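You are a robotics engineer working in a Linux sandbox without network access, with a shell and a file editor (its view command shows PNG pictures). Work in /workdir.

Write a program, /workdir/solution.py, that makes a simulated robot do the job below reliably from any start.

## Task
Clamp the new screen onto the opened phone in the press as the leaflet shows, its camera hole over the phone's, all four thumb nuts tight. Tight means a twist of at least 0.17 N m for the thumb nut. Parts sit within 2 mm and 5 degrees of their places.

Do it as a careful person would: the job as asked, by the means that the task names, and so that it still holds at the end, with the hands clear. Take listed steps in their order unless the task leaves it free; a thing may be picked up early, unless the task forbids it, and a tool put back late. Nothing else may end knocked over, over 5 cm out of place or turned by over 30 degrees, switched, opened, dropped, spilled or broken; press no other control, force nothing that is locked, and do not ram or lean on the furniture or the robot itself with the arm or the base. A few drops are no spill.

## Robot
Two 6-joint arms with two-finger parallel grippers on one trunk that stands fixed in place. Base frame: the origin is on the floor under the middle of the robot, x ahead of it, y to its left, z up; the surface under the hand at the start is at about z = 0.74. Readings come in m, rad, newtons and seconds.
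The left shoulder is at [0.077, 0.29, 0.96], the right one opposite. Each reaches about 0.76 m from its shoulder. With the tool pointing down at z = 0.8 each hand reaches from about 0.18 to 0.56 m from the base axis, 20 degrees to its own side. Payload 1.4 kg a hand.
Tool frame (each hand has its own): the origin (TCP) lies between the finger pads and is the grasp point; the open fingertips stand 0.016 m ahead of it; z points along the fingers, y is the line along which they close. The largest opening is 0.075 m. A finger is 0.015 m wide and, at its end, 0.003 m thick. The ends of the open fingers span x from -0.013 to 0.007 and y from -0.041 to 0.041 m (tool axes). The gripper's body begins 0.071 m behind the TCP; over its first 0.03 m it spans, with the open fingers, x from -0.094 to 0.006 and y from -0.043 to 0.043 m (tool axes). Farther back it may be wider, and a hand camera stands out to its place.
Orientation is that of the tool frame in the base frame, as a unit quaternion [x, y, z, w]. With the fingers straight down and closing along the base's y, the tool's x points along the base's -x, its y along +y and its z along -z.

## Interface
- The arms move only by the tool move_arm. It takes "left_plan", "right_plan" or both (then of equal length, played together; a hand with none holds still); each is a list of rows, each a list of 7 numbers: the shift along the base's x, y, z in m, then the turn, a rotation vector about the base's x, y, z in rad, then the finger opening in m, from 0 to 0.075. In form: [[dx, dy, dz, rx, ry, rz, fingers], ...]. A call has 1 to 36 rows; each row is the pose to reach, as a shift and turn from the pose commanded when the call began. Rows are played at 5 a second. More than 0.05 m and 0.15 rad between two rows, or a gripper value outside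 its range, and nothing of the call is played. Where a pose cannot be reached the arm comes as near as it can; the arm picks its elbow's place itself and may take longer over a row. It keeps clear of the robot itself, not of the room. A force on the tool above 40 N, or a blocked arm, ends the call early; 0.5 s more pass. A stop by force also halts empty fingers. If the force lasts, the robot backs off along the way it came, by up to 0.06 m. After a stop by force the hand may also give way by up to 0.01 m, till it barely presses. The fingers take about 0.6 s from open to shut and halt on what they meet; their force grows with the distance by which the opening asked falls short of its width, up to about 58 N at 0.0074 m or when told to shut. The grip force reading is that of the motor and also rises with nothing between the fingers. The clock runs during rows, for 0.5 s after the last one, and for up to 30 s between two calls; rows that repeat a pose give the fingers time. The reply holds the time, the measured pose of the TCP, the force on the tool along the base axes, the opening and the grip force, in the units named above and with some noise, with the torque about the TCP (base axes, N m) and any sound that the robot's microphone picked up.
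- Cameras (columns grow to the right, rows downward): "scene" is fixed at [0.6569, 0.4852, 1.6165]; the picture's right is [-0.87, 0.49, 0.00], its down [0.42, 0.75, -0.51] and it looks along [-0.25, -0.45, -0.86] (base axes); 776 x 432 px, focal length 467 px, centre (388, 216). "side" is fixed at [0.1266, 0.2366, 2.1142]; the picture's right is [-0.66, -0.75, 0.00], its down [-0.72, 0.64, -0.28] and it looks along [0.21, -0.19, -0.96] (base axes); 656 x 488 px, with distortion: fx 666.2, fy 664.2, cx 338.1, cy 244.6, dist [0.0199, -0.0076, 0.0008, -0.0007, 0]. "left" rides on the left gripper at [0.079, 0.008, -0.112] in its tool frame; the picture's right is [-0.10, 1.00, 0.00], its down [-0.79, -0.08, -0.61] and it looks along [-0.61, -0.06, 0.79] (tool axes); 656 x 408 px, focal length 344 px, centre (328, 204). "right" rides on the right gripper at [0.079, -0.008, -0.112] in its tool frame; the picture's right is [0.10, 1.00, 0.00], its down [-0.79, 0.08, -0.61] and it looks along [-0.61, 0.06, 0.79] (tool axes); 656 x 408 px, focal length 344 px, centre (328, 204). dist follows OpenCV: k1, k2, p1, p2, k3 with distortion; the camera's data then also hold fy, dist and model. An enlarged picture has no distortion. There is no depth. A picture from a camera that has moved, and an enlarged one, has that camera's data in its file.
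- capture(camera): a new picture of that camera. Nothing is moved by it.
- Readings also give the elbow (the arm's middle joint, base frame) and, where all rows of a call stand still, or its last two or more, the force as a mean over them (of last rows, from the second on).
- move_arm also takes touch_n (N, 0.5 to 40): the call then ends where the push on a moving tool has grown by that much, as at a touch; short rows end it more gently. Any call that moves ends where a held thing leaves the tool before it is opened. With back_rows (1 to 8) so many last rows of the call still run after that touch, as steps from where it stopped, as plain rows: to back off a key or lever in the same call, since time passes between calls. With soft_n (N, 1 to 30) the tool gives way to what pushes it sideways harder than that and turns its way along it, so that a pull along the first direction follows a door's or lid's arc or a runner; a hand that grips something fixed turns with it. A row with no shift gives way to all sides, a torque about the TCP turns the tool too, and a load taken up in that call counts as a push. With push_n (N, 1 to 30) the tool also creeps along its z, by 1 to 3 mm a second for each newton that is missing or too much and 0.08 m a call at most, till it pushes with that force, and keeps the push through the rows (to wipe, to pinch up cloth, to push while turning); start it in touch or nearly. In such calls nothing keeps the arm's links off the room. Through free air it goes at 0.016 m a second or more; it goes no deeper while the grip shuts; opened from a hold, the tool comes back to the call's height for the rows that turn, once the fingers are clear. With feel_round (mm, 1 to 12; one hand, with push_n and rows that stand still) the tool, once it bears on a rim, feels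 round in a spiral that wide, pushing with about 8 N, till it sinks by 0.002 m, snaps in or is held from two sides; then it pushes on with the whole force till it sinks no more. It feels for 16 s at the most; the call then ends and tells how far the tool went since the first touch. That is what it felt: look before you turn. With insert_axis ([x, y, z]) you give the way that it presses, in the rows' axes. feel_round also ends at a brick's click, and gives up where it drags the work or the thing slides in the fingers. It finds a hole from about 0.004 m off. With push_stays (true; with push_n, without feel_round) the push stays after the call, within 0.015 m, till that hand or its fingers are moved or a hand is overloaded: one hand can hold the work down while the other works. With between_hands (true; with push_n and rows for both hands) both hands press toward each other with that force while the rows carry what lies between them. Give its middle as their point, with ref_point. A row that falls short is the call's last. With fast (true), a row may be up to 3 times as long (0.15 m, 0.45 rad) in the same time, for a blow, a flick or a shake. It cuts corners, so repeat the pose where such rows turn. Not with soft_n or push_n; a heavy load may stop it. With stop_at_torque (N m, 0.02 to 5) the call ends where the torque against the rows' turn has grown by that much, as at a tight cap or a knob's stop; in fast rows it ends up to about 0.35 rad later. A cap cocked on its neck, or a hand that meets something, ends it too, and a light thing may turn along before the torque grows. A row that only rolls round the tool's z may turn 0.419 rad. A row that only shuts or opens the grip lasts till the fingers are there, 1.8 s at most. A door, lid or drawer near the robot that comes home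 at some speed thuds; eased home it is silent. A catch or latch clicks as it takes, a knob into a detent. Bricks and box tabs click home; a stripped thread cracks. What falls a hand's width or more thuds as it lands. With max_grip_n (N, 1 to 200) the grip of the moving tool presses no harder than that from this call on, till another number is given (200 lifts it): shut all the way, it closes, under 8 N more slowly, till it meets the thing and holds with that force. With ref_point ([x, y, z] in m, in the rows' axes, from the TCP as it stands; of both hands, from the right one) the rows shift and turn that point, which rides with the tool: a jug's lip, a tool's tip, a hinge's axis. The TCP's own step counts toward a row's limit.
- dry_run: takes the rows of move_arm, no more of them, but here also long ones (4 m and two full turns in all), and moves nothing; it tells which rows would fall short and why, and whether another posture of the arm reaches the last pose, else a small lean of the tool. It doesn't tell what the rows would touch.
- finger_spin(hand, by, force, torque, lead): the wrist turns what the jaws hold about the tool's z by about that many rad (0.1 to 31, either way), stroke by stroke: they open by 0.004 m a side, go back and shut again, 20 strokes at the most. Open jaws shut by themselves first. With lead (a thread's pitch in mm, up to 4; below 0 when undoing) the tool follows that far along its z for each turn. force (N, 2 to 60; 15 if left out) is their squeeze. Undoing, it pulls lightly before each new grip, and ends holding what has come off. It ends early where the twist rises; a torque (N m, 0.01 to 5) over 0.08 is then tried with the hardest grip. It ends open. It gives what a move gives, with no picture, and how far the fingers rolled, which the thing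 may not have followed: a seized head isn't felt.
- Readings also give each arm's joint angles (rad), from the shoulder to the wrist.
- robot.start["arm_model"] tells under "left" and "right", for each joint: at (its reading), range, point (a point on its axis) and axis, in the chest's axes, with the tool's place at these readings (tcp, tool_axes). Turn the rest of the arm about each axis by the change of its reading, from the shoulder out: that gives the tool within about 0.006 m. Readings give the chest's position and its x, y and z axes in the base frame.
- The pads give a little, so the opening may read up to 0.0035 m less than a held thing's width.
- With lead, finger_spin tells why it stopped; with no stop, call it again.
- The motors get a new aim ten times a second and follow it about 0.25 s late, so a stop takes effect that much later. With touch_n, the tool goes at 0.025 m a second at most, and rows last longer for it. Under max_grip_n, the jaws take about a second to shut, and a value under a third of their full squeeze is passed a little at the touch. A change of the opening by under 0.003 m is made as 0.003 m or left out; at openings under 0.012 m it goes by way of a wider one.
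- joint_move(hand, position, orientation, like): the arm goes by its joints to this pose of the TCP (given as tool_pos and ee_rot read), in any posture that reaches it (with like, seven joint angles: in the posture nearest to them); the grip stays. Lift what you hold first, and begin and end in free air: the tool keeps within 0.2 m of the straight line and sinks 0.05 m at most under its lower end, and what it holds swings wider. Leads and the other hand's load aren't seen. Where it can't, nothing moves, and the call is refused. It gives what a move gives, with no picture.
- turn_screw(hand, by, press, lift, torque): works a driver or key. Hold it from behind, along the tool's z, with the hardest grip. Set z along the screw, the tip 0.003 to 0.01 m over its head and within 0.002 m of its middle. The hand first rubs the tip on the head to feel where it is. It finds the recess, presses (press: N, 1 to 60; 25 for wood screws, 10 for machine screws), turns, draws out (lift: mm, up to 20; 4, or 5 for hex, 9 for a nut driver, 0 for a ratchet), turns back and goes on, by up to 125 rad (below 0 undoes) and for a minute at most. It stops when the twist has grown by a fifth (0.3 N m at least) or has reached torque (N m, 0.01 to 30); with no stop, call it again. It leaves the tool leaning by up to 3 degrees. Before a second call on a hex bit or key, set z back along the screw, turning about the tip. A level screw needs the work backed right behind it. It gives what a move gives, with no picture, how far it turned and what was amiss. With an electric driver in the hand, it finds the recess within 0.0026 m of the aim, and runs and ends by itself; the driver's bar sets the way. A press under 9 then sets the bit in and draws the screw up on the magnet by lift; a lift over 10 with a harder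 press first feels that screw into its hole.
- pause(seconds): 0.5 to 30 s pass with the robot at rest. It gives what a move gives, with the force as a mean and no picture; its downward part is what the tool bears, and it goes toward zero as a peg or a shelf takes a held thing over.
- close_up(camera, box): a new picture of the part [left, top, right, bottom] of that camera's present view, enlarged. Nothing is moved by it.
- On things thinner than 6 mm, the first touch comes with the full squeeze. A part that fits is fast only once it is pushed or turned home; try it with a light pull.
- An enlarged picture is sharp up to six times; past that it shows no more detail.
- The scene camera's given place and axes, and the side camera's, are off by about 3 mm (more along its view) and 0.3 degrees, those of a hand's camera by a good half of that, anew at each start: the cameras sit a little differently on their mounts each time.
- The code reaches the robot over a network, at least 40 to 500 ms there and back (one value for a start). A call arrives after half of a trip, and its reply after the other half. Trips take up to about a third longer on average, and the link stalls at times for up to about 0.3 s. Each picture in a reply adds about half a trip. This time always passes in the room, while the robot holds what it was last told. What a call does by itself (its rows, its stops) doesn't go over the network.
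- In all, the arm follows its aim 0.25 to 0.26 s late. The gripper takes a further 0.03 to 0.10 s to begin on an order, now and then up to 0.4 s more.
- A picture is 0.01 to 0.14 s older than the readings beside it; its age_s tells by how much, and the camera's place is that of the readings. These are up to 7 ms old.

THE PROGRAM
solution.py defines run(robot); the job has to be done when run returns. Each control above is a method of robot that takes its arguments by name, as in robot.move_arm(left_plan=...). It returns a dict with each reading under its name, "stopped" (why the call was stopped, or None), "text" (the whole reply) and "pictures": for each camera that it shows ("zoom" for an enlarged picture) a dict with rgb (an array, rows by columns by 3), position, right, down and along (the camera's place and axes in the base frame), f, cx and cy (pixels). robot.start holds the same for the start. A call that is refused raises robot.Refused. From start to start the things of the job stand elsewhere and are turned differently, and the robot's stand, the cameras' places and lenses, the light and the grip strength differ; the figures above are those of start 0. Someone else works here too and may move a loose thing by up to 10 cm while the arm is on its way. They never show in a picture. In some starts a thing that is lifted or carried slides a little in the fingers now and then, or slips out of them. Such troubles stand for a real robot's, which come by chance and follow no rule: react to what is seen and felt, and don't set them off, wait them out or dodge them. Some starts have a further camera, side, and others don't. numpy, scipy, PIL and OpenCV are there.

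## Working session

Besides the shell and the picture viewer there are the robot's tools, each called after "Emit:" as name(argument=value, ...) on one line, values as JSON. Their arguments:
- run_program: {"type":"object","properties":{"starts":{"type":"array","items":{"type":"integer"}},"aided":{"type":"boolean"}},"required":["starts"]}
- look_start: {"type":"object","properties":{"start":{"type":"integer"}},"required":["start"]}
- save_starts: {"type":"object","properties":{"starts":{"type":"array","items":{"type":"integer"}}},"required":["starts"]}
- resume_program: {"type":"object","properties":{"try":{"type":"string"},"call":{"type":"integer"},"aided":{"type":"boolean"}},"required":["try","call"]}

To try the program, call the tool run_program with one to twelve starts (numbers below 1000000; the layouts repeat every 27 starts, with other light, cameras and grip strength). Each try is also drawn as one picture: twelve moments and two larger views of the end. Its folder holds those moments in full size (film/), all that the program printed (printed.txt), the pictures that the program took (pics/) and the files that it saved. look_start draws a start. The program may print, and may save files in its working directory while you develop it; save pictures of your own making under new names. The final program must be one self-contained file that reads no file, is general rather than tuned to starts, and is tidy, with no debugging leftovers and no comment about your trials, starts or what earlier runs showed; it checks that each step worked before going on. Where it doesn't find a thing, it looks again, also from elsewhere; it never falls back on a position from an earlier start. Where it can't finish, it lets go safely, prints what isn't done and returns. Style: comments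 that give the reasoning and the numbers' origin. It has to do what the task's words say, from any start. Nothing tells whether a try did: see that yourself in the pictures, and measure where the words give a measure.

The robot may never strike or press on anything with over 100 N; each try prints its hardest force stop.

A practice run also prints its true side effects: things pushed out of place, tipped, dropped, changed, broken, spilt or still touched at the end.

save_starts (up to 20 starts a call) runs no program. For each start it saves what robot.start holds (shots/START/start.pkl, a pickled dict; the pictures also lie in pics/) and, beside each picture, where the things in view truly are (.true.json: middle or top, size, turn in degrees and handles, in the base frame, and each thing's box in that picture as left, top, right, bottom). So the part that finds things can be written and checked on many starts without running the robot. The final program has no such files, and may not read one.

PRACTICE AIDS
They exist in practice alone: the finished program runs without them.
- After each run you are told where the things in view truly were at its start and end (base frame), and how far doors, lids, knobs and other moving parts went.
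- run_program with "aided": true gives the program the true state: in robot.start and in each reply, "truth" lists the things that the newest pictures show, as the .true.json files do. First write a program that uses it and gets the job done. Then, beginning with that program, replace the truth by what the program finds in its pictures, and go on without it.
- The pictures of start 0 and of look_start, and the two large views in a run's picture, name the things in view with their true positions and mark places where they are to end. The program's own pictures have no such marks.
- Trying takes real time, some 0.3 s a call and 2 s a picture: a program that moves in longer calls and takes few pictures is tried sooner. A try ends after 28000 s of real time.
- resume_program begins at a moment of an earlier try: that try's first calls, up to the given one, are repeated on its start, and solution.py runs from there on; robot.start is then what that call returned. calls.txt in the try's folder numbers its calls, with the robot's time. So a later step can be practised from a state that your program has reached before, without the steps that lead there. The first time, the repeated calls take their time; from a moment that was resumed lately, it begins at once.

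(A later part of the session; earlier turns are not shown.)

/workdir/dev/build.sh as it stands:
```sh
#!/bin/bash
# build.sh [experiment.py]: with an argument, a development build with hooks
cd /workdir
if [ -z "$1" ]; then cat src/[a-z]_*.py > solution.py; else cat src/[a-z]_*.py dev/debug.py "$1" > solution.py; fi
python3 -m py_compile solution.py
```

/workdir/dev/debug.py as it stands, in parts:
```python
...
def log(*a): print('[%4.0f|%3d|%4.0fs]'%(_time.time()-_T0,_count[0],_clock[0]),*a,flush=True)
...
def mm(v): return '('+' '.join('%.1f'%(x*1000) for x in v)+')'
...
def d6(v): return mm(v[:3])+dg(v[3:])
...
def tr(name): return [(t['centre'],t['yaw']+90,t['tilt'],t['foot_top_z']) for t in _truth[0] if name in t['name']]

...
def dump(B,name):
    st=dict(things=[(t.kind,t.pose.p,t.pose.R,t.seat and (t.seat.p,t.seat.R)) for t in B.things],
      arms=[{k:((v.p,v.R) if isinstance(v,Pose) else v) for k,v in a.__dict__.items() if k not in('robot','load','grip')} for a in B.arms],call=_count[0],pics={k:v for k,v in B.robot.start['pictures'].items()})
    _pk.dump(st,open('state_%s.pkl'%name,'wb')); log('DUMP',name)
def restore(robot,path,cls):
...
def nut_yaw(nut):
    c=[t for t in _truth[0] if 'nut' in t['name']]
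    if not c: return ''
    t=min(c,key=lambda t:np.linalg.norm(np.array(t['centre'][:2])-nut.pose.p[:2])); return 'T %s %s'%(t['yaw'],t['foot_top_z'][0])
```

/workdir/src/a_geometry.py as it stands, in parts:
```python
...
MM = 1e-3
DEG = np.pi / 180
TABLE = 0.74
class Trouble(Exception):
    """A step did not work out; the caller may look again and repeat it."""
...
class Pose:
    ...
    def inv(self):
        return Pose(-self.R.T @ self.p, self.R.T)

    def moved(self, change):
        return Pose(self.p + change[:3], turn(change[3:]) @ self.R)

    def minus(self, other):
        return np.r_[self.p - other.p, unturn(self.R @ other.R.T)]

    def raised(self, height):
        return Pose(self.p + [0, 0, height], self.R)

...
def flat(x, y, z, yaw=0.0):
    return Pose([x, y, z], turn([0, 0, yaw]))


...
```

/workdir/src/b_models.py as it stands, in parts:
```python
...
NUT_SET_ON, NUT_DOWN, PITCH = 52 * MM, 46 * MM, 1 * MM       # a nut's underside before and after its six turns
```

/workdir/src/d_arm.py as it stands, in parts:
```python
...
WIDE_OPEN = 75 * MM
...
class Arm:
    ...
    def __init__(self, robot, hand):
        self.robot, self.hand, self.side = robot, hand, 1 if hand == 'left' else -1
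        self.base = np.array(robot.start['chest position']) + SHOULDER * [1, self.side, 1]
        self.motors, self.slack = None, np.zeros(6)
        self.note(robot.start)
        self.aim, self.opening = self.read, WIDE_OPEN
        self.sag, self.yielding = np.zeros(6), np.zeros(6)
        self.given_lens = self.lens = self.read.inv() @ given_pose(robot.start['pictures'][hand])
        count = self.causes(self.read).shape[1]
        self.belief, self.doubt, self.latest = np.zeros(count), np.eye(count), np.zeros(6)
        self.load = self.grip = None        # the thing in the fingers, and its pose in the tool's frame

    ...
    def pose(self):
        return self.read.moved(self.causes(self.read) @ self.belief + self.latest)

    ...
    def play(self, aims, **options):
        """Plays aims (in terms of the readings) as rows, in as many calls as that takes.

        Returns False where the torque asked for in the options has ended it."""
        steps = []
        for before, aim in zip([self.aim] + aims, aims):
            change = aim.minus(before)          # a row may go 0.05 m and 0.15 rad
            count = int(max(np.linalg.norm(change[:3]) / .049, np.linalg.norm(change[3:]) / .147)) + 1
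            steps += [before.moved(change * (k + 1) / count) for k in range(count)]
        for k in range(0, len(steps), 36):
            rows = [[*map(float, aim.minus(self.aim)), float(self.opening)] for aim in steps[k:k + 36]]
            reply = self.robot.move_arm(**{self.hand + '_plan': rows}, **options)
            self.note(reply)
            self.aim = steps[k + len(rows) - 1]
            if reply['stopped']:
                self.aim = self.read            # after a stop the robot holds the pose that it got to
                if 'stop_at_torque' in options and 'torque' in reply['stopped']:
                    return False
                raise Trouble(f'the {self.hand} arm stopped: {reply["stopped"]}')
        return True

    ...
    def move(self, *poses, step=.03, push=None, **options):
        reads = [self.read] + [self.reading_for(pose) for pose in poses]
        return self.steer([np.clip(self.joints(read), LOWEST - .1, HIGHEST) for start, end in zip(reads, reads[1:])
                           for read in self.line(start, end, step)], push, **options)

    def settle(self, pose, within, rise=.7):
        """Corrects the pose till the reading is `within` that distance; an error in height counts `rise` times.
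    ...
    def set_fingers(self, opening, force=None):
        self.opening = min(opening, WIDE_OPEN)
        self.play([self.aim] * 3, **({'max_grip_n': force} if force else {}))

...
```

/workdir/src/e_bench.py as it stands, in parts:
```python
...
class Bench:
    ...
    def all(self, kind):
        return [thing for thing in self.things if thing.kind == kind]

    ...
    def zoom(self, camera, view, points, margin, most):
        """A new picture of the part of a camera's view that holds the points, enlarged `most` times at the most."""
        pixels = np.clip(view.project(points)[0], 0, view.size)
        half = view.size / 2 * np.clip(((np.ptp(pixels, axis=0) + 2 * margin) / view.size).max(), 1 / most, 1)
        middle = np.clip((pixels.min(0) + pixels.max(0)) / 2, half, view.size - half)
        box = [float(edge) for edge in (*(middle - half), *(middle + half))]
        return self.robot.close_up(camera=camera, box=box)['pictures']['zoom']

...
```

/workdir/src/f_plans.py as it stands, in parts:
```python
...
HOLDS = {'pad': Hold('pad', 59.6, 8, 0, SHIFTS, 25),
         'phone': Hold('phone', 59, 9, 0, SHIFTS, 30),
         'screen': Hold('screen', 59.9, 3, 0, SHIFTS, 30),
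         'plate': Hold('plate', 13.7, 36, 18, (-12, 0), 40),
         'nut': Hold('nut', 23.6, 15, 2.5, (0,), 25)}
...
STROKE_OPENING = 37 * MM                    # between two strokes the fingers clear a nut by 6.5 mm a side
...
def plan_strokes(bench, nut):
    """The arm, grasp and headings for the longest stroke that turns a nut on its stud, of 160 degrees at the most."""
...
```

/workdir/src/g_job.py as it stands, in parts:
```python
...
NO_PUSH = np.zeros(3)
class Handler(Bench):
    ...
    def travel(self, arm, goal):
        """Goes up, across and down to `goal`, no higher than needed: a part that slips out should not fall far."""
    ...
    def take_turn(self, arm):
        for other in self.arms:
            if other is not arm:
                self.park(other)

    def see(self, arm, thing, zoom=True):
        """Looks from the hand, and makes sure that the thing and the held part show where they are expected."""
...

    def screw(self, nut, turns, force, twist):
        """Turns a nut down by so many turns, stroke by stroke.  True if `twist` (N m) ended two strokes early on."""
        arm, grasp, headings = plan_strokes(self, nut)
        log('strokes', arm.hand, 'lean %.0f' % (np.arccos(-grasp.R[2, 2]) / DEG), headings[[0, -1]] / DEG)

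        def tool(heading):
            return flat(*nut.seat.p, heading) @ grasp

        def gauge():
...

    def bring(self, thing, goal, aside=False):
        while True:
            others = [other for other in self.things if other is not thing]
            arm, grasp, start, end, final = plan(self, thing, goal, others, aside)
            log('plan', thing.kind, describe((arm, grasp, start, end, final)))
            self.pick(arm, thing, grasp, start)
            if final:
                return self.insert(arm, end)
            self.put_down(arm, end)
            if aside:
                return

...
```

```bash
cd /workdir; grep -v "    open" runs/032_start5/printed.txt | cut -c1-200 | sed 's/\[(\[.*//' | head -95
```

```text
[   1|200|   0s] plan nut l lean 40 along   0 hd  -45 c 0.7 o36 -> (0.60 0.09  -15) c 0.1 o36
[  30|215| 272s]   closed (22.4) (1.3 -2.0 2.4)(-0.3 -0.1 -0.2) [-0.2 -0.4 -0.1]
[  34|217| 274s]   grip (1.2 -0.1 4.2)(0.1 -0.1 0.1)
[  53|225| 285s]   hover (0.7 0.6 -0.4)(0.1 -0.1 -0.1)
[  56|226| 287s]   rub 0 (0.0 0.9 -1.2)(0.1 -0.2 -0.1) [-0.8  0.5  1.4]
[  58|227| 289s]   rub 2 (1.5 0.3 -3.5)(0.1 -0.1 -0.1) [-0.3  0.2  0. ]
[  64|230| 290s]   end (2.0 -0.4 -0.5)(0.1 0.2 -0.2) [ 2.7 -1.3  0.4] 
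[  71|233| 294s]   placed (-0.1 -0.0 0.1)(0.0 0.0 0.0)
[  72|233| 294s] plan nut r lean 24 along   0 hd   15 c 0.0 o36 -> (0.51 -0.01   30) c 0.2 o36
[ 100|243| 314s]   closed (22.8) (0.6 -0.4 0.3)(0.0 -0.0 0.1) [ 0.1 -0.4  1.5]
[ 105|245| 316s]   grip (0.2 -0.1 0.5)(-0.1 -0.2 0.0)
[ 129|257| 327s]   hover (0.3 -0.4 0.6)(0.0 -0.1 0.0)
[ 132|258| 329s]   rub 0 (-0.3 -0.4 -2.0)(0.1 -0.0 0.1) [ 1.1 -0.1 -0.3]
[ 135|259| 330s]   rub 2 (0.1 -0.2 -5.9)(-0.2 0.5 -0.0) [ 0.2 -0.5  0. ]
[ 140|262| 332s]   end (0.0 -0.0 0.0)(-0.1 0.6 0.0) [-2.3 -0.9  2.9] 
[ 145|265| 336s]   placed (0.1 -0.0 0.4)(-0.0 -0.0 -0.0)
[ 146|265| 336s] plan nut r lean 36 along   0 hd  -15 c 0.0 o36 -> (0.60 -0.01   30) c 0.3 o36
[ 160|277| 352s]   closed (22.4) (1.5 -0.2 0.4)(0.1 -0.5 0.1) [-0.3 -0.5  1.3]
[ 164|279| 354s]   grip (0.5 -0.1 1.2)(0.2 0.0 0.0)
[ 186|297| 371s]   hover (0.3 0.2 0.8)(-0.1 -0.1 0.1)
[ 188|298| 373s]   rub 0 (-0.6 0.0 0.3)(-0.1 -0.0 0.1) [0.1 0.8 0.9]
[ 190|299| 374s]   rub 2 (1.4 0.8 -0.9)(-0.1 -0.0 -0.1) [-2.1 -1.5  0.6]
[ 191|300| 376s]   rub 4 (1.7 1.0 -6.0)(-0.3 0.4 -0.1) [-1.1 -0.2 -2. ]
[ 195|303| 377s]   end (2.0 1.3 -0.8)(-0.1 0.1 0.1) [ 0.2 -0.1  2.1] 
[ 200|306| 381s]   placed (0.0 -0.1 0.1)(-0.0 0.0 0.0)
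[ 201|306| 381s] plan nut l lean 28 along   0 hd  -45 c 0.2 o36 -> (0.51 0.09  -30) c 0.0 o36
[ 218|316| 403s]   closed (22.8) (0.3 -0.8 -1.7)(-0.1 -0.1 0.1) [-1.5  0.3  2.7]
[ 221|318| 405s]   grip (-0.7 0.0 -1.2)(0.0 -0.0 0.1)
[ 233|325| 414s]   hover (0.2 -0.3 0.5)(-0.3 -0.1 -0.0)
[ 235|326| 416s]   rub 0 (0.6 -0.1 -0.8)(-0.1 -0.0 -0.0) [-2.6  0.1  0.7]
[ 237|327| 417s]   rub 2 (1.7 -0.8 -4.5)(0.1 0.1 -0.0) [-1.3  0.7 -0.2]
[ 241|330| 419s]   end (0.8 -0.6 -0.7)(0.0 0.3 0.2) [-0.1  0.   1.8] 
[ 246|333| 423s]   placed (-0.0 -0.0 -0.1)(0.0 -0.0 0.0)
[ 246|333| 423s] DUMP nuts
[ 246|333| 423s] strokes left lean 40 [ 32. -72.]
[ 252|337| 428s]   gauge (0.2 0.1 52.1)
[ 255|339| 431s]   gauge (0.1 0.0 52.0)
[ 258|341| 435s]   gauge (0.1 -0.1 51.9)
[ 261|343| 437s]   gauge (0.1 -0.2 51.8)
[ 268|346| 444s]   stroke 104 True (0.2 0.1 -2.8)(-0.2 0.1 -0.1) (0.3 0.1 -1.7) end (-0.1 0.2 -3.7)(-0.2 -0.3 0.0) (23.2) [-1.2 -1.1  0. ] [-1. 13.  5.] T -166.0 0.791
[ 280|351| 455s]   stroke 104 True (0.2 -0.5 1.5)(-0.1 0.0 -0.1) (0.4 0.2 -1.0) end (-0.0 -0.2 -3.0)(0.1 0.0 -0.0) (22.8) [-3.8  0.9 -0.5] [-5. -7.  4.] T 91.0 0.791
[ 292|356| 466s]   stroke 104 True (-0.4 -0.5 -1.9)(0.2 0.5 -0.2) (0.1 0.0 -0.8) end (-0.5 -0.5 -2.5)(-0.0 -0.1 0.0) (23.2) [-4.1  0.3 -0.3] [-8. -1.  3.] T -12.0 0.791
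[ 305|361| 478s]   stroke 104 True (0.8 0.2 0.9)(0.0 -0.1 -0.2) (2.2 1.3 3.6) end (0.8 -1.7 1.6)(-0.5 -0.4 0.0) (22.8) [-3.7 -0.3  0.4] [-7. -3.  5.] T -116.0 0.791
[ 318|366| 489s]   stroke 103 True (-0.3 0.3 -1.8)(-0.0 -0.1 -0.1) (-0.4 -0.1 0.4) end (-0.1 0.7 -1.0)(0.1 0.0 -0.0) (23.2) [-2.  -0.7  0.4] [-2. 10.  4.] T 141.0 0.79
[ 324|370| 495s]   gauge (0.1 -0.2 50.4)
[ 335|373| 501s]   stroke 104 True (0.9 -0.3 1.0)(-0.1 -0.3 0.0) (0.2 -0.1 1.3) end (-0.3 0.3 -1.2)(-0.1 -0.2 0.0) (22.8) [-2.5 -0.3 -0.3] [-5.  6.  8.] T 37.0 0.79
[ 350|378| 512s]   stroke 104 True (-0.5 0.2 -0.3)(0.2 0.2 -0.2) (-0.0 0.2 -0.6) end (-0.1 0.4 -1.9)(0.2 -0.0 -0.0) (23.2) [-3.3  0.6 -0.1] [-8. -2.  3.] T -66.0 0.79
[ 363|383| 524s]   stroke 104 True (-0.2 0.0 0.3)(0.0 0.0 -0.0) (-0.1 -0.1 -0.2) end (0.3 0.7 -1.3)(0.3 0.0 -0.0) (22.8) [-0.8  1.1  0.6] [-2.  9.  7.] T -170.0 0.789
[ 377|388| 535s]   stroke 104 True (0.5 -0.1 -0.1)(0.2 0.1 -0.1) (-0.1 0.3 -2.4) end (-0.0 0.6 -2.8)(0.4 0.1 -0.0) (23.2) [-4.1  0.2  0.1] [ 2. -2.  2.] T 87.0 0.789
[ 389|393| 546s]   stroke 104 True (2.0 -1.0 0.2)(-0.1 -0.5 -0.1) (0.0 0.1 1.7) end (0.0 -0.1 0.8)(0.1 0.0 0.0) (23.2) [-3.5  1.1  0.4] [-5. -4.  1.] T -17.0 0.789
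[ 394|397| 552s]   gauge (0.0 -0.1 49.0)
[ 406|400| 559s]   stroke 104 True (-2.0 0.8 0.8)(0.1 0.3 -0.0) (-0.3 -0.2 0.3) end (-0.1 0.6 -1.3)(0.1 -0.1 -0.0) (22.8) [-3.3  0.2  0. ] [-3.  4.  0.] T -119.0 0.789
[ 421|405| 571s]   stroke 104 True (0.6 0.4 -0.2)(0.2 0.1 -0.2) (0.2 0.5 0.5) end (-0.2 -0.0 -0.6)(0.1 -0.1 -0.0) (23.6) [-4.4 -0.4  0.7] [-1. -8.  6.] T 137.0 0.788
[ 438|410| 582s]   stroke 104 True (1.1 -1.3 1.3)(-0.1 -0.1 -0.1) (0.6 -0.0 1.2) end (0.2 -0.1 -0.4)(0.0 -0.1 0.0) (22.8) [-4.2  0.5  0.1] [-8. -7.  5.] T 34.0 0.788
[ 454|415| 594s]   stroke 104 True (0.5 0.8 0.1)(0.1 -0.2 -0.1) (0.8 0.7 0.0) end (0.3 -0.6 -1.3)(0.1 -0.2 -0.0) (23.2) [-4.5  0.7 -0.8] [-3. -8.  3.] T -68.0 0.788
[ 474|420| 606s]   stroke 104 True (0.0 -0.6 -0.2)(-0.1 -0.0 0.1) (0.1 -0.6 0.8) end (-0.1 0.3 -0.7)(-0.0 -0.0 0.0) (22.8) [-2.6  0.   0. ] [ 4. 10.  5.] T -173.0 0.787
[ 481|424| 612s]   gauge (0.0 -0.2 47.6)
[ 491|427| 618s]   stroke 104 True (0.2 0.2 -0.2)(-0.1 -0.1 -0.0) (0.3 0.1 3.7) end (-0.7 -0.2 1.8)(-0.2 -0.2 0.0) (23.2) [-3.6  1.4  0.8] [-4.  7.  4.] T 84.0 0.787
[ 508|432| 630s]   stroke 104 True (0.4 -0.6 -1.9)(0.1 -0.1 -0.4) (-0.3 -0.5 -0.2) end (-0.6 -0.2 -1.0)(0.2 -0.0 -0.0) (22.8) [0.5 0.2 0.2] [-3. 11.  1.] T -20.0 0.787
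[ 522|437| 641s]   stroke 104 True (-0.8 -0.8 -0.1)(0.2 0.3 -0.0) (-1.1 -0.7 -1.1) end (-0.4 0.5 -1.5)(0.2 -0.1 -0.0) (22.8) [-3.1  0.5 -0.6] [-6. 12.  0.] T -122.0 0.787
[ 537|442| 653s]   stroke 104 True (0.2 -0.1 0.6)(-0.1 0.1 0.1) (0.5 -0.2 0.8) end (0.2 -0.9 -0.7)(-0.2 0.0 -0.0) (23.2) [-4.2  0.7  0.4] [3. 8. 3.] T 134.0 0.786
[ 551|447| 664s]   stroke 104 True (0.3 -0.1 0.9)(-0.1 -0.2 0.1) (-0.1 -0.1 0.6) end (-0.3 0.1 -0.5)(-0.3 0.1 -0.0) (22.8) [-3.2  1.2 -0.1] [-8. 13.  2.] T 31.0 0.786
[ 557|451| 670s]   gauge (-0.0 -0.0 46.2)
[ 566|454| 676s]   stroke 104 True (-0.4 0.7 0.5)(-0.1 0.1 -0.0) (-0.5 0.7 2.9) end (-0.4 0.9 1.6)(-0.2 -0.3 0.0) (23.6) [-3.7  0.2 -0.2] [-3.  7.  6.] T -72.0 0.786
[ 583|459| 688s]   stroke 104 True (0.5 -0.1 -0.2)(0.1 0.4 -0.1) (0.0 -0.0 -3.7) end (0.1 0.4 -4.3)(-0.2 -0.3 0.0) (22.8) [-4.   0.4 -0.4] [-5.  1.  5.] T -176.0 0.785
[ 598|464| 700s]   stroke 103 True (1.1 -0.7 0.6)(-0.0 0.1 -0.3) (0.1 0.3 0.2) end (-0.1 0.6 -0.9)(-0.0 -0.3 0.0) (23.2) [-2.5  0.4  0. ] [-6.  7.  4.] T 82.0 0.785
[ 611|469| 711s]   stroke 104 True (0.1 0.6 -0.5)(0.1 0.1 -0.1) (0.6 0.3 -0.9) end (0.4 0.0 -2.3)(-0.2 -0.1 0.0) (22.8) [-2.  -0.1 -0.8] [-1. 15.  7.] T -23.0 0.785
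[ 624|474| 723s]   stroke 103 True (0.9 0.2 0.9)(-0.1 -0.2 -0.1) (0.1 0.6 0.3) end (0.2 0.4 -0.6)(-0.2 -0.4 0.0) (23.2) [-2.  -0.7 -0.5] [ 3. -5.  7.] T -125.0 0.785
[ 628|477| 726s]   gauge (0.3 0.2 42.0)
```

View /workdir/runs/032_start5/film.png

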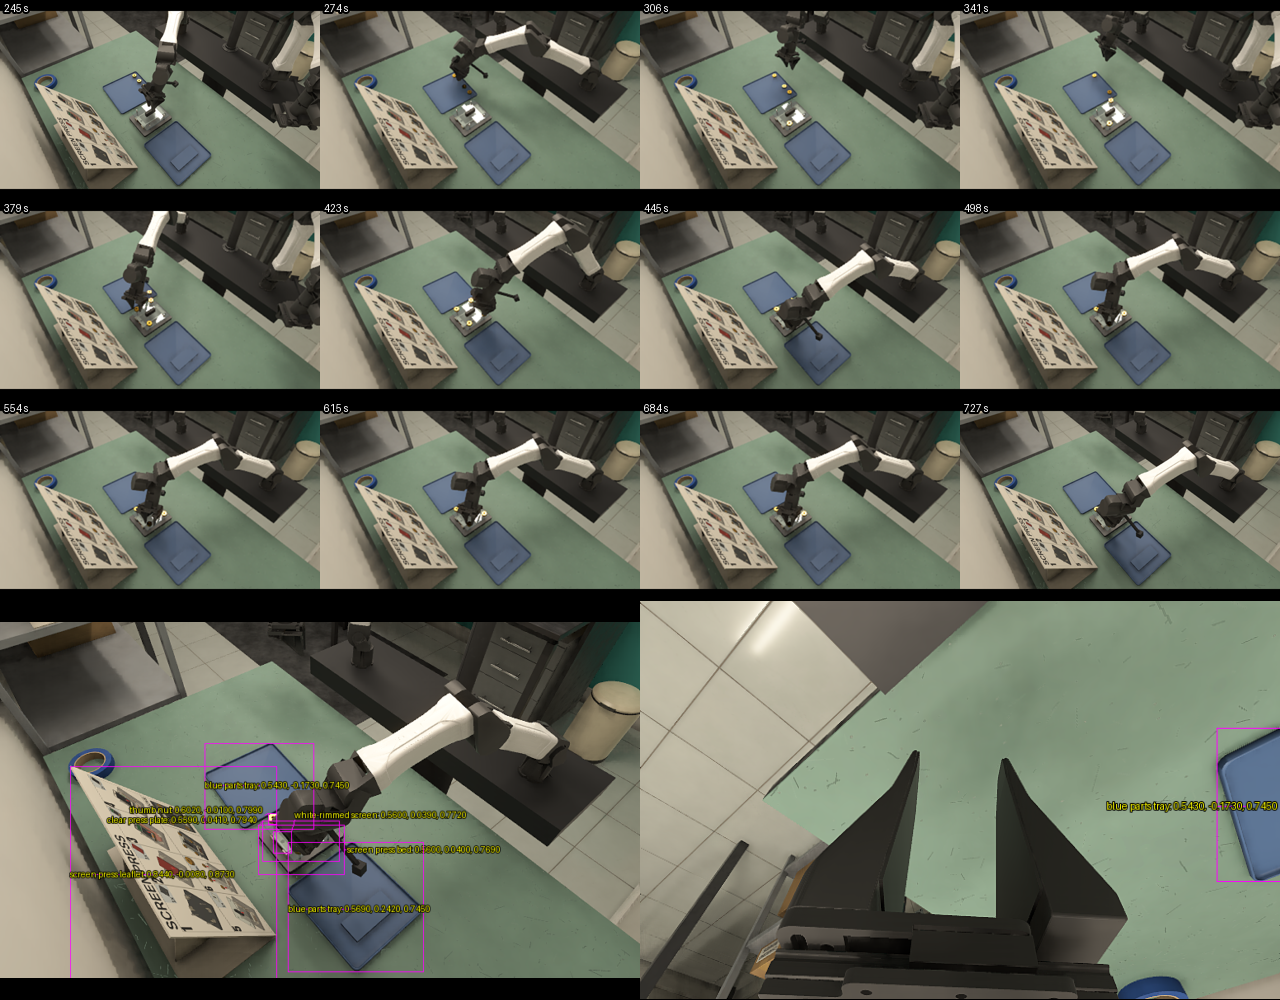

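```bash
cd /workdir; ls runs/012_start0 runs/012_start0/film runs/032_start5/film; python3 - <<'EOF'
import cv2,numpy as np,glob
a=cv2.imread('runs/012_start0/film.png')[600:,:640]
b=cv2.imread(sorted(glob.glob('runs/032_start5/pics/*zoom.png'),key=lambda f:int(f.split('/')[-1].split('_')[0]))[-1])
b=cv2.resize(b,(640,400))
cv2.imwrite('dev/m.png',np.hstack([a[:400],b]))
EOF
```

```text
runs/012_start0:
calls.txt
film
film.png
pics
printed.txt
solution.py

runs/012_start0/film:
00_299s.png
01_315s.png
02_315s.png
03_332s.png
04_351s.png
05_351s.png
06_374s.png
07_374s.png
08_393s.png
09_414s.png
10_414s.png
11_415s.png

runs/032_start5/film:
00_245s.png
01_274s.png
02_306s.png
03_341s.png
04_379s.png
05_423s.png
06_445s.png
07_498s.png
08_554s.png
09_615s.png
10_684s.png
11_727s.png
```

View /workdir/dev/m.png

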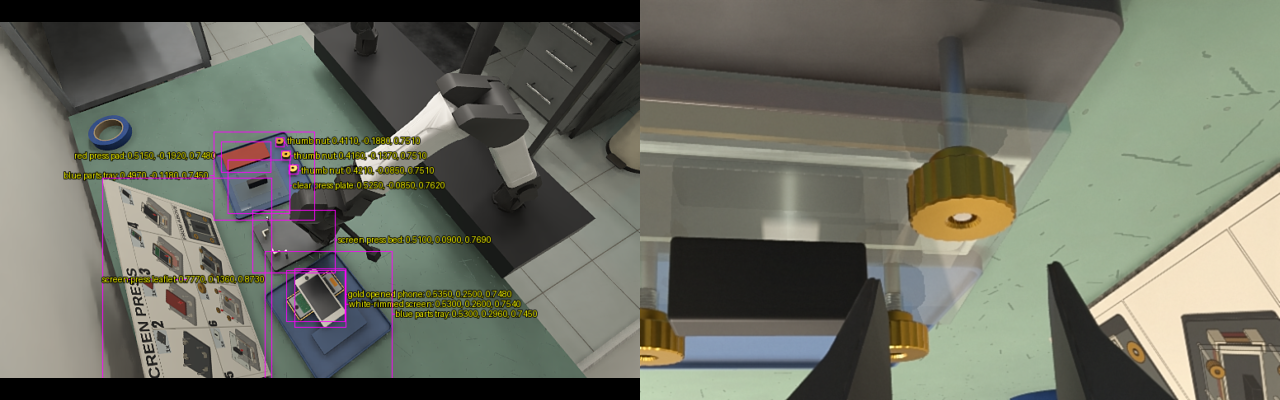

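```bash
cd /workdir; cat > dev/ed.py <<'EOF'
def sub(path, old, new, count=1):
    path='/workdir/src/'+path if '/' not in path else path
    s=open(path).read(); assert s.count(old)>=1, (path, old); open(path,'w').write(s.replace(old,new,count))
def between(path, start, end, new):
    path='/workdir/src/'+path if '/' not in path else path
    s=open(path).read(); a=s.index(start); b=s.index(end,a) if end else len(s); open(path,'w').write(s[:a]+new+s[b:])
EOF
python3 - <<'EOF'
exec(open('/workdir/dev/ed.py').read())
sub('d_arm.py','''        steps = []
        for before, aim in zip([self.aim] + aims, aims):
            change = aim.minus(before)          # a row may go 0.05 m and 0.15 rad
            count = int(max(np.linalg.norm(change[:3]) / .049, np.linalg.norm(change[3:]) / .147)) + 1
''','''        steps = [self.aim] * 2 * (self.opening != self.told_opening)      # rows that stand still wait for the fingers
        self.told_opening, speed = self.opening, 3 if options.get('fast') else 1
        for before, aim in zip([self.aim] + aims, aims):
            change = aim.minus(before) / speed
            count = int(max(np.linalg.norm(change[:3]) / .049, np.linalg.norm(change[3:]) / .147)) + 1
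''')
sub('d_arm.py',"steps += [before.moved(change * (k + 1) / count) for k in range(count)]","steps += [before.moved(change * speed * (k + 1) / count) for k in range(count)]")
sub('d_arm.py',"self.aim, self.opening = self.read, WIDE_OPEN","self.aim, self.opening, self.told_opening = self.read, WIDE_OPEN, WIDE_OPEN")
sub('d_arm.py',"self.play([self.aim] * 3, **","self.play([self.aim], **")
between('g_job.py','    def screw(','    def bring(','''    def screw(self, nut, turns, brisk):
        """Turns a nut down by so many turns, stroke by stroke; if it is tight before that, returns how many it took."""
        arm, grasp, headings = plan_strokes(self, nut)
        log('strokes', arm.hand, 'lean %.0f' % (np.arccos(-grasp.R[2, 2]) / DEG), headings[[0, -1]] / DEG)

        def tool(heading):
            return flat(*nut.seat.p, heading) @ grasp

        def swing(start, end, brisk, **options):
            count = int(abs(end - start) / (17 if brisk else 6) / DEG) + 1
            shares = np.linspace(0, 1, count + 1 + brisk)[1:]
            shares -= brisk * np.sin(2 * np.pi * shares) / 12
            return arm.move(*[tool(start + (end - start) * share) for share in shares], step=.15, fast=brisk, **options)

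        def gauge():
            self.see(arm, nut)
            nut.seat = flat(*nut.seat.p[:2], np.clip(nut.pose.p[2], TABLE + NUT_DOWN, TABLE + NUT_SET_ON))
            log('  gauge', mm(nut.pose.p - nut.seat.p * [1, 1, 0] - [0, 0, TABLE]), nut_yaw(nut), tr('plate'))

        self.take_turn(arm)
        arm.opening = STROKE_OPENING
        for heading in (headings[-1], np.median(headings), headings[0])[2 * (not brisk):]:      # the readings' error changes on the way
            self.travel(arm, tool(heading).raised(.03))
            gauge()
        arm.move(tool(headings[0]), step=.006)
        done, stops = 0, 0
        for count in range(200):
            if count % 6 == 0:
                gauge()
                arm.settle(tool(headings[0]), 2 * MM, rise=1)
            before = arm.pose.minus(tool(headings[0]))
            arm.opening, end = 0, max(headings[-1], headings[0] - 2 * np.pi * (turns - done))
            whole = swing(headings[0], end, brisk, push=NO_PUSH, stop_at_torque=.25, max_grip_n=15)
            reached = headings[0] - (headings[0] - (arm.pose @ grasp.inv()).yaw + .5) % (2 * np.pi) + .5
            stroke = (headings[0] - reached) / (2 * np.pi)
            log('  stroke %.0f' % (stroke * 360), whole, d6(before), 'end', d6(arm.pose.minus(tool(reached))), mm([arm.width]), arm.force, arm.torque * 100, nut_yaw(nut))
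            if not -4.5 * MM < arm.width - HOLDS['nut'].width < 1.5 * MM:
                raise Trouble('the fingers did not close on a nut')
            done += stroke
            nut.seat = nut.seat.raised(max(-PITCH * stroke, TABLE + NUT_DOWN - nut.seat.p[2]))
            stops = 0 if whole else stops + 1
            arm.opening = STROKE_OPENING
            if stops == 2 or done > turns - .02:
                break
            swing(reached, headings[0], True)
        arm.move(arm.pose.raised(.025), step=.006)
        gauge()
        return done if stops == 2 else None

''')
EOF
cat > dev/x8.py <<'EOF'
def run(robot):
    B=restore(robot,'/workdir/runs/032_start5/state_nuts.pkl',Handler); LOOKLOG[0]=False
    try:
        for nut in B.all('nut'): B.screw(nut,5.5,True)
        dump(B,'down')
        for k in range(2):
            for nut in B.all('nut'): log('TIGHT',B.screw(nut,1.2,False))
            dump(B,'round%d'%k)
    except Trouble as e: log('TROUBLE',e)
EOF
sed -i "s/    for a,d in zip(B.arms,st\['arms'\]): a.__dict__.update(\(.*\))$/    for a,d in zip(B.arms,st['arms']): a.__dict__.update(\1); a.told_opening=a.opening/" dev/debug.py; grep -n told_opening dev/debug.py; dev/build.sh dev/x8.py
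```

```text
72:    for a,d in zip(B.arms,st['arms']): a.__dict__.update({k:(Pose(*v) if isinstance(v,tuple) else v) for k,v in d.items()}); a.told_opening=a.opening
```

Emit:
resume_program(try="032_start5", call=333, aided=true)

```text
start 5: the program ran to its end; ended at 1090 s after 242 calls; force stops 0; side effects: none; picture: runs/033_start5/film.png
truly, at the start (base frame, m): red press pad middle [0.564, -0.246, 0.748], turned -93.0 degrees; gold opened phone middle [0.57, 0.196, 0.748], turned -89.0 degrees; white-rimmed screen middle [0.612, 0.316, 0.752], turned -69.0 degrees; clear press plate middle [0.569, -0.139, 0.762], turned -93.0 degrees; thumb nut middle [0.468, -0.091, 0.751], turned -93.0 degrees; thumb nut middle [0.465, -0.143, 0.751], turned -93.0 degrees; thumb nut middle [0.462, -0.195, 0.751], turned -93.0 degrees; thumb nut middle [0.46, -0.247, 0.751], turned -93.0 degrees; screen press bed middle [0.56, 0.04, 0.769], turned -90.0 degrees; blue parts tray middle [0.543, -0.173, 0.745], turned -93.0 degrees; blue parts tray middle [0.569, 0.242, 0.745], turned -89.0 degrees
truly, at the end (base frame, m): red press pad middle [0.559, 0.039, 0.758], turned -90.0 degrees; gold opened phone middle [0.56, 0.039, 0.766], turned -90.0 degrees; white-rimmed screen middle [0.559, 0.04, 0.772], turned -90.0 degrees; clear press plate middle [0.56, 0.04, 0.792], turned -90.0 degrees; thumb nut middle [0.518, 0.09, 0.794], turned 103.0 degrees; thumb nut middle [0.517, -0.01, 0.793], turned -84.0 degrees; thumb nut middle [0.602, 0.09, 0.793], turned -175.0 degrees; thumb nut middle [0.601, -0.01, 0.794], turned 142.0 degrees; screen press bed middle [0.56, 0.04, 0.769], turned -90.0 degrees; blue parts tray middle [0.543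, -0.173, 0.745], turned -93.0 degrees; blue parts tray middle [0.569, 0.242, 0.745], turned -89.0 degrees; screen press leaflet middle [0.844, -0.008, 0.873], turned -89.0 degrees
160.0 0.787
[1108|540| 981s]   gauge (0.0 0.1 47.2) T 160.0 0.787 [([0.56, 0.04, 0.792], 0.0, 0, [0.774, 0.81])]
[1117|543| 986s]   stroke 58 True (-1.5 -0.5 -0.3)(0.3 0.3 -0.1) end (-1.6 -0.5 -3.8)(-0.0 0.2 0.0) (22.8) [-0.3  0.1 -1. ] [-14.  -7.   5.] T 103.0 0.787
[1124|545| 989s]   gauge (0.2 0.0 46.7) T 103.0 0.787 [([0.56, 0.039, 0.792], 0.0, 0, [0.774, 0.81])]
[1124|545| 989s] DUMP down
[1124|545| 989s] strokes left lean 40 [ 32. -72.]
[1130|548| 993s]   gauge (-0.1 -0.0 46.7) T 118.0 0.786 [([0.56, 0.039, 0.792], 0.0, 0, [0.774, 0.81])]
[1134|550| 995s]   gauge (-0.1 -0.1 46.6) T 118.0 0.786 [([0.56, 0.039, 0.792], 0.0, 0, [0.774, 0.81])]
[1154|552|1002s]   stroke 104 True (-0.2 0.6 -1.1)(-0.1 -0.0 -0.0) end (0.0 -0.3 -3.8)(-0.1 -0.1 0.0) (23.2) [-2.2  0.2 -1.7] [-4. 11.  3.] T 14.0 0.786
[1171|554|1011s]   stroke 104 True (0.1 -1.0 -1.3)(-0.2 0.4 -0.0) end (-0.5 0.4 -1.9)(-0.0 -0.3 0.0) (22.8) [-2.9 -0.4 -0.3] [-10.  13.   2.] T -88.0 0.786
[1191|556|1020s]   stroke 103 True (-1.3 0.8 -0.2)(0.3 -0.2 -0.1) end (0.1 -0.8 -3.4)(0.2 -0.3 -0.0) (23.2) [-2.5 -0.1 -0.6] [-1.  0. 11.] T 175.0 0.786
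[1223|558|1032s]   stroke 103 True (-0.1 0.5 -0.8)(0.2 0.0 0.2) end (-0.2 0.6 -1.2)(-0.1 0.1 -0.0) (23.2) [-2.2 -1.1 -1.5] [ 9. -1. 13.] T 167.0 0.786
[1236|560|1038s]   stroke 18 True (-0.1 0.7 0.1)(0.0 0.0 0.0) end (0.1 -0.1 0.3)(-0.4 -0.6 -0.0) (23.2) [ 4.  -1.9 -1. ] [ 5.  4. 13.] T 171.0 0.786
[1240|562|1040s]   gauge (-0.0 -0.2 46.0) T 172.0 0.786 [([0.559, 0.04, 0.792], 0.0, 0, [0.774, 0.81])]
[1240|562|1040s] TIGHT None
[1241|562|1040s] strokes right lean 28 [104. -40.]
[1251|565|1053s]   gauge (1.0 0.4 51.4) T 108.0 0.786 [([0.559, 0.04, 0.792], 0.0, 0, [0.774, 0.81])]
[1254|567|1055s]   gauge (-0.3 -0.2 46.5) T 108.0 0.786 [([0.559, 0.04, 0.792], 0.0, 0, [0.774, 0.81])]
[1281|571|1065s]   stroke 144 True (0.6 0.9 1.0)(-0.3 0.5 -0.3) end (-3.4 -3.3 -9.2)(-0.4 1.1 0.0) (22.8) [-1.7 -3.1 -2.6] [2. 3. 5.] T -29.0 0.786
[1309|573|1078s]   stroke 143 True (-0.6 1.7 1.3)(0.1 -0.1 -0.0) end (-4.9 -1.9 -3.3)(-0.7 1.1 0.0) (22.8) [-1.9 -2.  -1.4] [-1.  2. 14.] T -83.0 0.786
[1329|575|1089s]    reply: stopped in row 20 (right hand): the held thing left the tool; the commanded pose is now the measured one ['stopped in row 20 (right hand): the held thing left the tool; the commanded pose is now the measured one']
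[1329|575|1089s] TROUBLE the right arm stopped: stopped in row 20 (right hand): the held thing left the tool; the commanded pose is now the measured one
```

```bash
cd /workdir; sed 's/\[(\[.*//' runs/033_start5/printed.txt | cut -c1-170 | head -72
```

```text
[ 185|333|   0s] strokes left lean 40 [ 32. -72.]
[ 189|337| 428s]   gauge (0.1 0.1 52.1) T -62.0 0.792 
[ 193|339| 431s]   gauge (0.1 0.0 52.0) T -62.0 0.792 
[ 196|341| 434s]   gauge (0.1 -0.1 51.9) T -62.0 0.792 
[ 198|343| 437s]   gauge (0.0 -0.1 51.8) T -62.0 0.792 
[ 207|346| 442s]   stroke 104 True (0.9 -0.3 1.6)(0.0 -0.1 0.2) end (0.2 -1.1 0.6)(-0.5 -0.4 0.0) (23.2) [-2.9 -0.7  0.1] [ 0. 12.  6.] T -167.0 0.792
[ 216|348| 449s]   stroke 104 True (-1.3 0.9 -2.7)(-0.1 0.4 -0.0) end (-0.7 0.3 -3.0)(0.3 -0.2 -0.0) (22.8) [-3.5  0.5 -1.3] [-6.  5.  4.] T 91.0 0.791
[ 225|350| 455s]   stroke 104 True (-0.4 -0.1 -0.7)(0.0 0.2 0.1) end (-0.0 -0.3 -1.4)(0.0 -0.2 0.0) (23.2) [-1.6  0.6 -0.3] [-3.  0.  4.] T -13.0 0.791
[ 233|352| 462s]   stroke 104 True (-1.0 -0.1 -0.9)(-0.2 0.1 0.0) end (-0.2 -0.9 -2.6)(0.3 -0.1 -0.0) (22.8) [-3.7  0.3  0.6] [-7. -4.  4.] T -117.0 0.791
[ 241|354| 468s]   stroke 104 True (-0.2 0.4 -0.5)(-0.1 0.2 -0.1) end (-0.2 -0.7 -2.2)(-0.3 -0.4 0.0) (23.2) [-4.2 -0.1  0.4] [-3.  8.  7.] T 139.0 0.79
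[ 252|356| 475s]   stroke 104 True (0.1 0.2 -0.5)(0.2 -0.1 -0.1) end (0.0 -1.2 -1.2)(0.1 -0.4 0.0) (22.8) [-3.9  0.9  0.1] [ 4. -9. -1.] T 34.0 0.79
[ 256|358| 478s]   gauge (-0.1 0.2 50.2) T 34.0 0.79 
[ 263|359| 482s]   stroke 104 True (-0.1 0.5 -1.3)(0.2 -0.0 -0.0) end (0.1 -0.4 -0.7)(0.2 -0.1 -0.0) (23.2) [ 0.   0.3 -0.6] [ 2. -8.  2.] T -69.0 0.79
[ 273|361| 488s]   stroke 104 True (0.1 -1.0 0.1)(-0.2 0.1 -0.1) end (-0.2 0.2 -1.0)(0.3 -0.3 -0.0) (22.8) [-1.5 -0.5 -0.5] [ 3. 17.  4.] T -174.0 0.79
[ 282|363| 495s]   stroke 104 True (1.3 0.1 -0.1)(0.0 0.0 0.0) end (-0.1 -0.6 -2.0)(0.2 -0.4 -0.0) (23.2) [-2.7 -0.5 -0.8] [-7. -3.  5.] T 83.0 0.789
[ 292|365| 501s]   stroke 104 True (0.0 1.0 0.2)(0.1 -0.1 0.2) end (-0.3 -0.3 -1.1)(-0.1 -0.4 0.0) (22.8) [-4.1  0.5 -0.8] [1. 8. 3.] T -21.0 0.789
[ 300|367| 508s]   stroke 104 True (-0.4 -0.5 0.8)(-0.1 0.2 -0.1) end (-0.5 0.7 -2.5)(0.1 -0.2 -0.0) (23.2) [-2.2 -0.4  0.4] [-4. 12.  3.] T -125.0 0.789
[ 307|369| 514s]   stroke 104 True (0.3 0.3 1.7)(-0.1 0.0 0.0) end (-0.1 -0.6 -0.1)(-0.2 -0.5 0.0) (23.2) [-2.3  0.3  0.3] [-6. 19.  5.] T 131.0 0.788
[ 310|371| 517s]   gauge (0.2 -0.2 48.5) T 131.0 0.788 
[ 318|372| 521s]   stroke 104 True (-0.1 -0.2 -0.5)(-0.1 0.2 0.2) end (-0.4 0.3 -3.3)(0.1 -0.3 -0.0) (23.2) [-5.1  0.3 -0.2] [ 5. -9.  7.] T 28.0 0.788
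[ 328|374| 527s]   stroke 104 True (0.3 -1.3 -0.6)(0.2 -0.1 0.1) end (-0.6 0.3 -1.6)(-0.2 -0.5 0.0) (23.2) [-2.3  0.3  0. ] [-6.  6.  5.] T -75.0 0.788
[ 339|376| 534s]   stroke 104 True (-1.1 0.0 -0.1)(-0.1 0.1 -0.2) end (-0.3 0.3 -2.6)(-0.1 -0.3 0.0) (22.8) [-3.7  0.4  0.5] [-2. 13.  0.] T -178.0 0.788
[ 350|378| 540s]   stroke 103 True (0.7 -0.5 -0.8)(0.1 -0.0 -0.2) end (-0.3 -0.1 -4.0)(0.1 -0.4 0.0) (23.2) [-2.8 -0.6  0.3] [-8. 13.  7.] T 78.0 0.787
[ 360|380| 547s]   stroke 104 True (-0.2 0.1 0.3)(0.0 -0.2 0.0) end (-0.2 0.1 -1.1)(-0.2 -0.3 0.0) (22.8) [-1.9  0.4  0.5] [ 0. 20.  1.] T -26.0 0.787
[ 370|382| 553s]   stroke 104 True (-1.4 0.4 -1.0)(0.1 -0.2 0.1) end (-0.3 0.1 -1.2)(-0.3 -0.2 0.0) (23.2) [-2.5  0.  -0.6] [-4.  7.  3.] T -129.0 0.787
[ 375|384| 556s]   gauge (0.0 -0.3 46.8) T -129.0 0.787 
[ 381|385| 560s]   stroke 103 True (0.9 0.4 -0.6)(-0.0 0.1 -0.2) end (0.2 0.5 -4.2)(-0.1 -0.2 0.0) (22.8) [-1.2 -0.9  0.2] [-4. 15.  6.] T 126.0 0.786
[ 388|387| 566s]   stroke 8 True (-0.3 1.1 -0.5)(-0.1 0.3 -0.1) end (0.6 0.1 -0.0)(0.1 -0.2 0.0) (23.2) [ 3.8 -2.  -1.2] [3. 7. 7.] T 118.0 0.786
[ 392|389| 568s]   gauge (0.0 -0.2 46.7) T 118.0 0.786 
[ 393|389| 568s] strokes right lean 28 [104. -40.]
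[ 406|392| 580s]   gauge (0.1 0.0 52.1) T -77.0 0.792 
[ 414|396| 586s]   gauge (0.2 -0.1 52.4) T -77.0 0.792 
[ 418|398| 590s]   gauge (-0.1 -0.1 52.3) T -77.0 0.792 
[ 421|400| 592s]   gauge (-0.0 -0.0 52.4) T -77.0 0.792 
[ 429|401| 597s]   stroke 144 True (0.4 1.5 -0.9)(-0.2 0.3 0.2) end (-2.9 -2.9 -9.0)(-0.4 0.8 0.0) (23.2) [-4.1 -3.9 -1.8] [11. -7.  7.] T 139.0 0.791
[ 439|403| 605s]   stroke 144 True (-0.2 -0.7 -2.8)(-0.3 0.2 -0.0) end (-4.0 -2.2 -7.7)(-0.2 1.2 0.0) (23.2) [-3.5 -3.2 -0.8] [11. -4.  1.] T -5.0 0.791
[ 451|405| 612s]   stroke 144 True (-1.3 -0.2 -2.1)(-0.1 0.1 0.1) end (-3.1 -2.3 -5.8)(-0.2 1.0 0.0) (22.8) [-3.1 -3.3 -2.3] [16. -2.  2.] T -147.0 0.791
[ 469|407| 620s]   stroke 144 True (-1.3 -0.9 -1.7)(-0.2 0.4 -0.2) end (-3.3 -2.1 -7.9)(-0.3 1.1 0.0) (22.8) [-3.4 -3.6 -2.4] [17. -5.  3.] T 68.0 0.79
[ 480|409| 627s]   stroke 144 True (0.4 0.4 0.1)(0.2 -0.1 0.3) end (-3.4 -2.4 -4.7)(-0.3 0.9 0.0) (23.2) [-4.6 -4.2 -1.9] [6. 2. 5.] T -77.0 0.79
[ 492|411| 634s]   stroke 144 True (0.2 0.2 0.6)(0.2 0.0 0.2) end (-3.3 -2.6 -4.8)(-0.4 0.8 0.0) (23.2) [-0.2 -0.9 -3.4] [ 6. -6.  3.] T 139.0 0.789
[ 497|413| 638s]   gauge (-0.1 -0.1 49.8) T 139.0 0.789 
[ 518|422| 649s]   stroke 144 True (-2.1 -0.8 -3.1)(-0.4 0.9 0.1) end (-3.4 -2.0 -11.4)(-0.1 1.1 0.0) (23.2) [-3.  -3.1 -2.4] [ 2. -3.  4.] T -4.0 0.789
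[ 529|424| 657s]   stroke 144 True (0.3 -0.1 0.5)(-0.0 -0.1 0.1) end (-3.4 -2.3 -7.7)(-0.3 0.4 0.0) (22.8) [-0.9 -2.4 -2.7] [2. 4. 0.] T -148.0 0.789
[ 539|426| 664s]   stroke 145 True (0.8 0.3 1.1)(0.3 -0.1 0.0) end (-2.3 -1.9 -9.2)(-0.4 0.7 0.0) (22.8) [-2.9 -4.2 -2. ] [ 12. -13.   4.] T 67.0 0.788
[ 551|428| 671s]   stroke 144 True (-0.2 -0.7 -0.8)(-0.3 -0.1 -0.2) end (-2.9 -2.5 -8.9)(-0.0 0.5 0.0) (23.2) [-1.  -1.8 -2.4] [-1. 12.  3.] T -78.0 0.788
[ 565|430| 678s]   stroke 144 True (-0.8 0.1 -0.8)(0.1 -0.1 0.1) end (-2.9 -2.2 -6.4)(0.0 0.8 0.0) (23.2) [-3.  -3.2 -2.2] [6. 8. 6.] T 139.0 0.787
[ 579|432| 686s]   stroke 144 True (0.3 -0.5 -0.3)(0.1 -0.2 -0.1) end (-2.8 -2.1 -5.9)(-0.3 0.7 0.0) (23.2) [ 0.6 -1.  -2.4] [-10.   2.  -6.] T -4.0 0.787
[ 585|434| 689s]   gauge (-0.2 -0.1 47.2) T -4.0 0.787 
[ 599|435| 694s]   stroke 144 True (0.2 1.3 -0.6)(0.0 0.1 0.3) end (-2.6 -1.7 -9.0)(-0.0 1.1 0.0) (22.8) [-4.  -3.1 -2. ] [ 15. -13.  -1.] T -147.0 0.787
[ 615|437| 701s]   stroke 108 True (-0.4 0.7 0.4)(0.1 -0.1 -0.1) end (-0.9 0.4 -3.8)(0.1 -0.0 -0.0) (22.8) [-1.3 -1.8 -0.6] [-4. -1.  2.] T 105.0 0.786
[ 620|439| 704s]   gauge (0.1 0.0 46.4) T 105.0 0.786 
[ 620|439| 704s] strokes right lean 40 [ 72. -16.]
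[ 624|442| 707s]   gauge (0.1 0.4 63.3) T -46.0 0.792 
[ 630|446| 712s]   gauge (-0.0 -0.1 52.0) T -46.0 0.792 
[ 633|448| 714s]   gauge (0.2 -0.1 52.2) T -46.0 0.792 
[ 636|450| 716s]   gauge (-0.1 -0.1 52.1) T -46.0 0.792 
[ 645|451| 720s]   stroke 88 True (-0.9 1.1 1.3)(-0.2 0.3 0.2) end (-0.6 -1.4 -4.2)(0.3 0.4 -0.0) (23.2) [-2.2 -3.  -1.3] [1. 0. 7.] T -134.0 0.792
[ 657|453| 726s]   stroke 88 True (-1.8 -0.7 -6.2)(-0.2 0.5 0.2) end (0.6 -0.8 -0.1)(0.6 0.2 -0.0) (23.2) [-3.7 -2.9 -0.7] [ 7. -8. -1.] T 139.0 0.791
[ 668|455| 732s]   stroke 88 True (-0.6 -0.4 -2.0)(0.1 0.3 0.2) end (-0.4 -1.6 -1.2)(0.1 -0.2 0.0) (23.2) [-3.9 -3.6 -0.1] [ 8. -2.  8.] T 50.0 0.791
[ 679|457| 738s]   stroke 88 True (-1.5 0.3 -2.0)(-0.2 0.2 -0.1) end (2.1 -1.6 5.0)(0.1 -0.5 0.0) (22.8) [-3.2 -2.6 -0.3] [-2. -3.  4.] T -34.0 0.791
[ 691|459| 744s]   stroke 88 True (-0.2 -0.1 0.4)(0.2 -0.2 -0.1) end (0.4 -1.9 3.7)(0.2 -0.3 0.0) (22.4) [-2.1 -2.5  0.2] [0. 3. 7.] T -122.0 0.791
[ 704|461| 750s]   stroke 88 True (0.0 -1.0 0.3)(-0.3 0.1 -0.2) end (1.4 -1.2 1.3)(0.4 -0.1 0.0) (22.8) [-3.9 -3.7  0.6] [ 16. -10.   4.] T 150.0 0.79
[ 709|463| 753s]   gauge (0.1 -0.1 51.0) T 150.0 0.79 
[ 718|464| 757s]   stroke 88 True (0.3 0.6 -0.3)(-0.2 0.1 -0.1) end (2.3 -2.1 5.4)(0.1 -0.5 0.0) (22.4) [-3.5 -3.7  1.1] [ 8. -7.  5.] T 61.0 0.79
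[ 730|466| 763s]   stroke 88 True (-1.0 0.7 -2.0)(-0.1 0.2 -0.1) end (2.0 -3.3 -0.2)(0.2 -0.2 0.0) (22.8) [-3.7 -2.3  0. ] [ 3. -8.  6.] T -30.0 0.79
[ 743|468| 770s]   stroke 88 True (-0.5 -0.1 -0.6)(-0.0 -0.1 0.2) end (-0.6 -3.1 -0.4)(-0.0 0.7 0.0) (22.8) [ 0.4 -0.7  0.1] [17. -9.  2.] T -119.0 0.79
[ 755|470| 776s]   stroke 88 True (0.5 -0.1 -0.1)(-0.0 0.1 -0.2) end (0.8 -2.1 -2.4)(0.2 0.4 -0.0) (22.8) [ 1.8 -0.2  0.2] [-1. -1.  6.] T 152.0 0.789
[ 767|472| 782s]   stroke 88 True (-0.1 -0.4 1.0)(0.1 -0.1 0.1) end (1.6 -2.7 4.4)(0.1 -0.3 0.0) (22.8) [-2.9 -4.   0.4] [-2.  1.  7.] T 63.0 0.789
[ 779|474| 788s]   stroke 88 True (3.5 2.2 5.2)(0.3 -0.7 0.0) end (2.7 -2.2 4.0)(0.1 -0.4 0.0) (22.8) [-3.  -3.1  0.6] [ 8. -6.  4.] T -28.0 0.789
[ 784|476| 790s]   gauge (0.1 -0.1 49.5) T -28.0 0.789 
[ 792|477| 794s]   stroke 88 True (0.5 0.0 -0.4)(-0.1 0.1 0.2) end (1.5 -1.3 -2.0)(0.4 0.2 -0.0) (22.8) [-3.2 -2.8 -0.6] [ 10. -10.   3.] T -117.0 0.789
[ 802|479| 800s]   stroke 88 True (-0.5 -0.7 -1.5)(-0.1 0.4 -0.2) end (-1.0 -2.2 -0.5)(0.1 0.1 -0.0) (22.8) [ 1.3 -1.1 -2.8] [-11.   8.   2.] T 154.0 0.788
```

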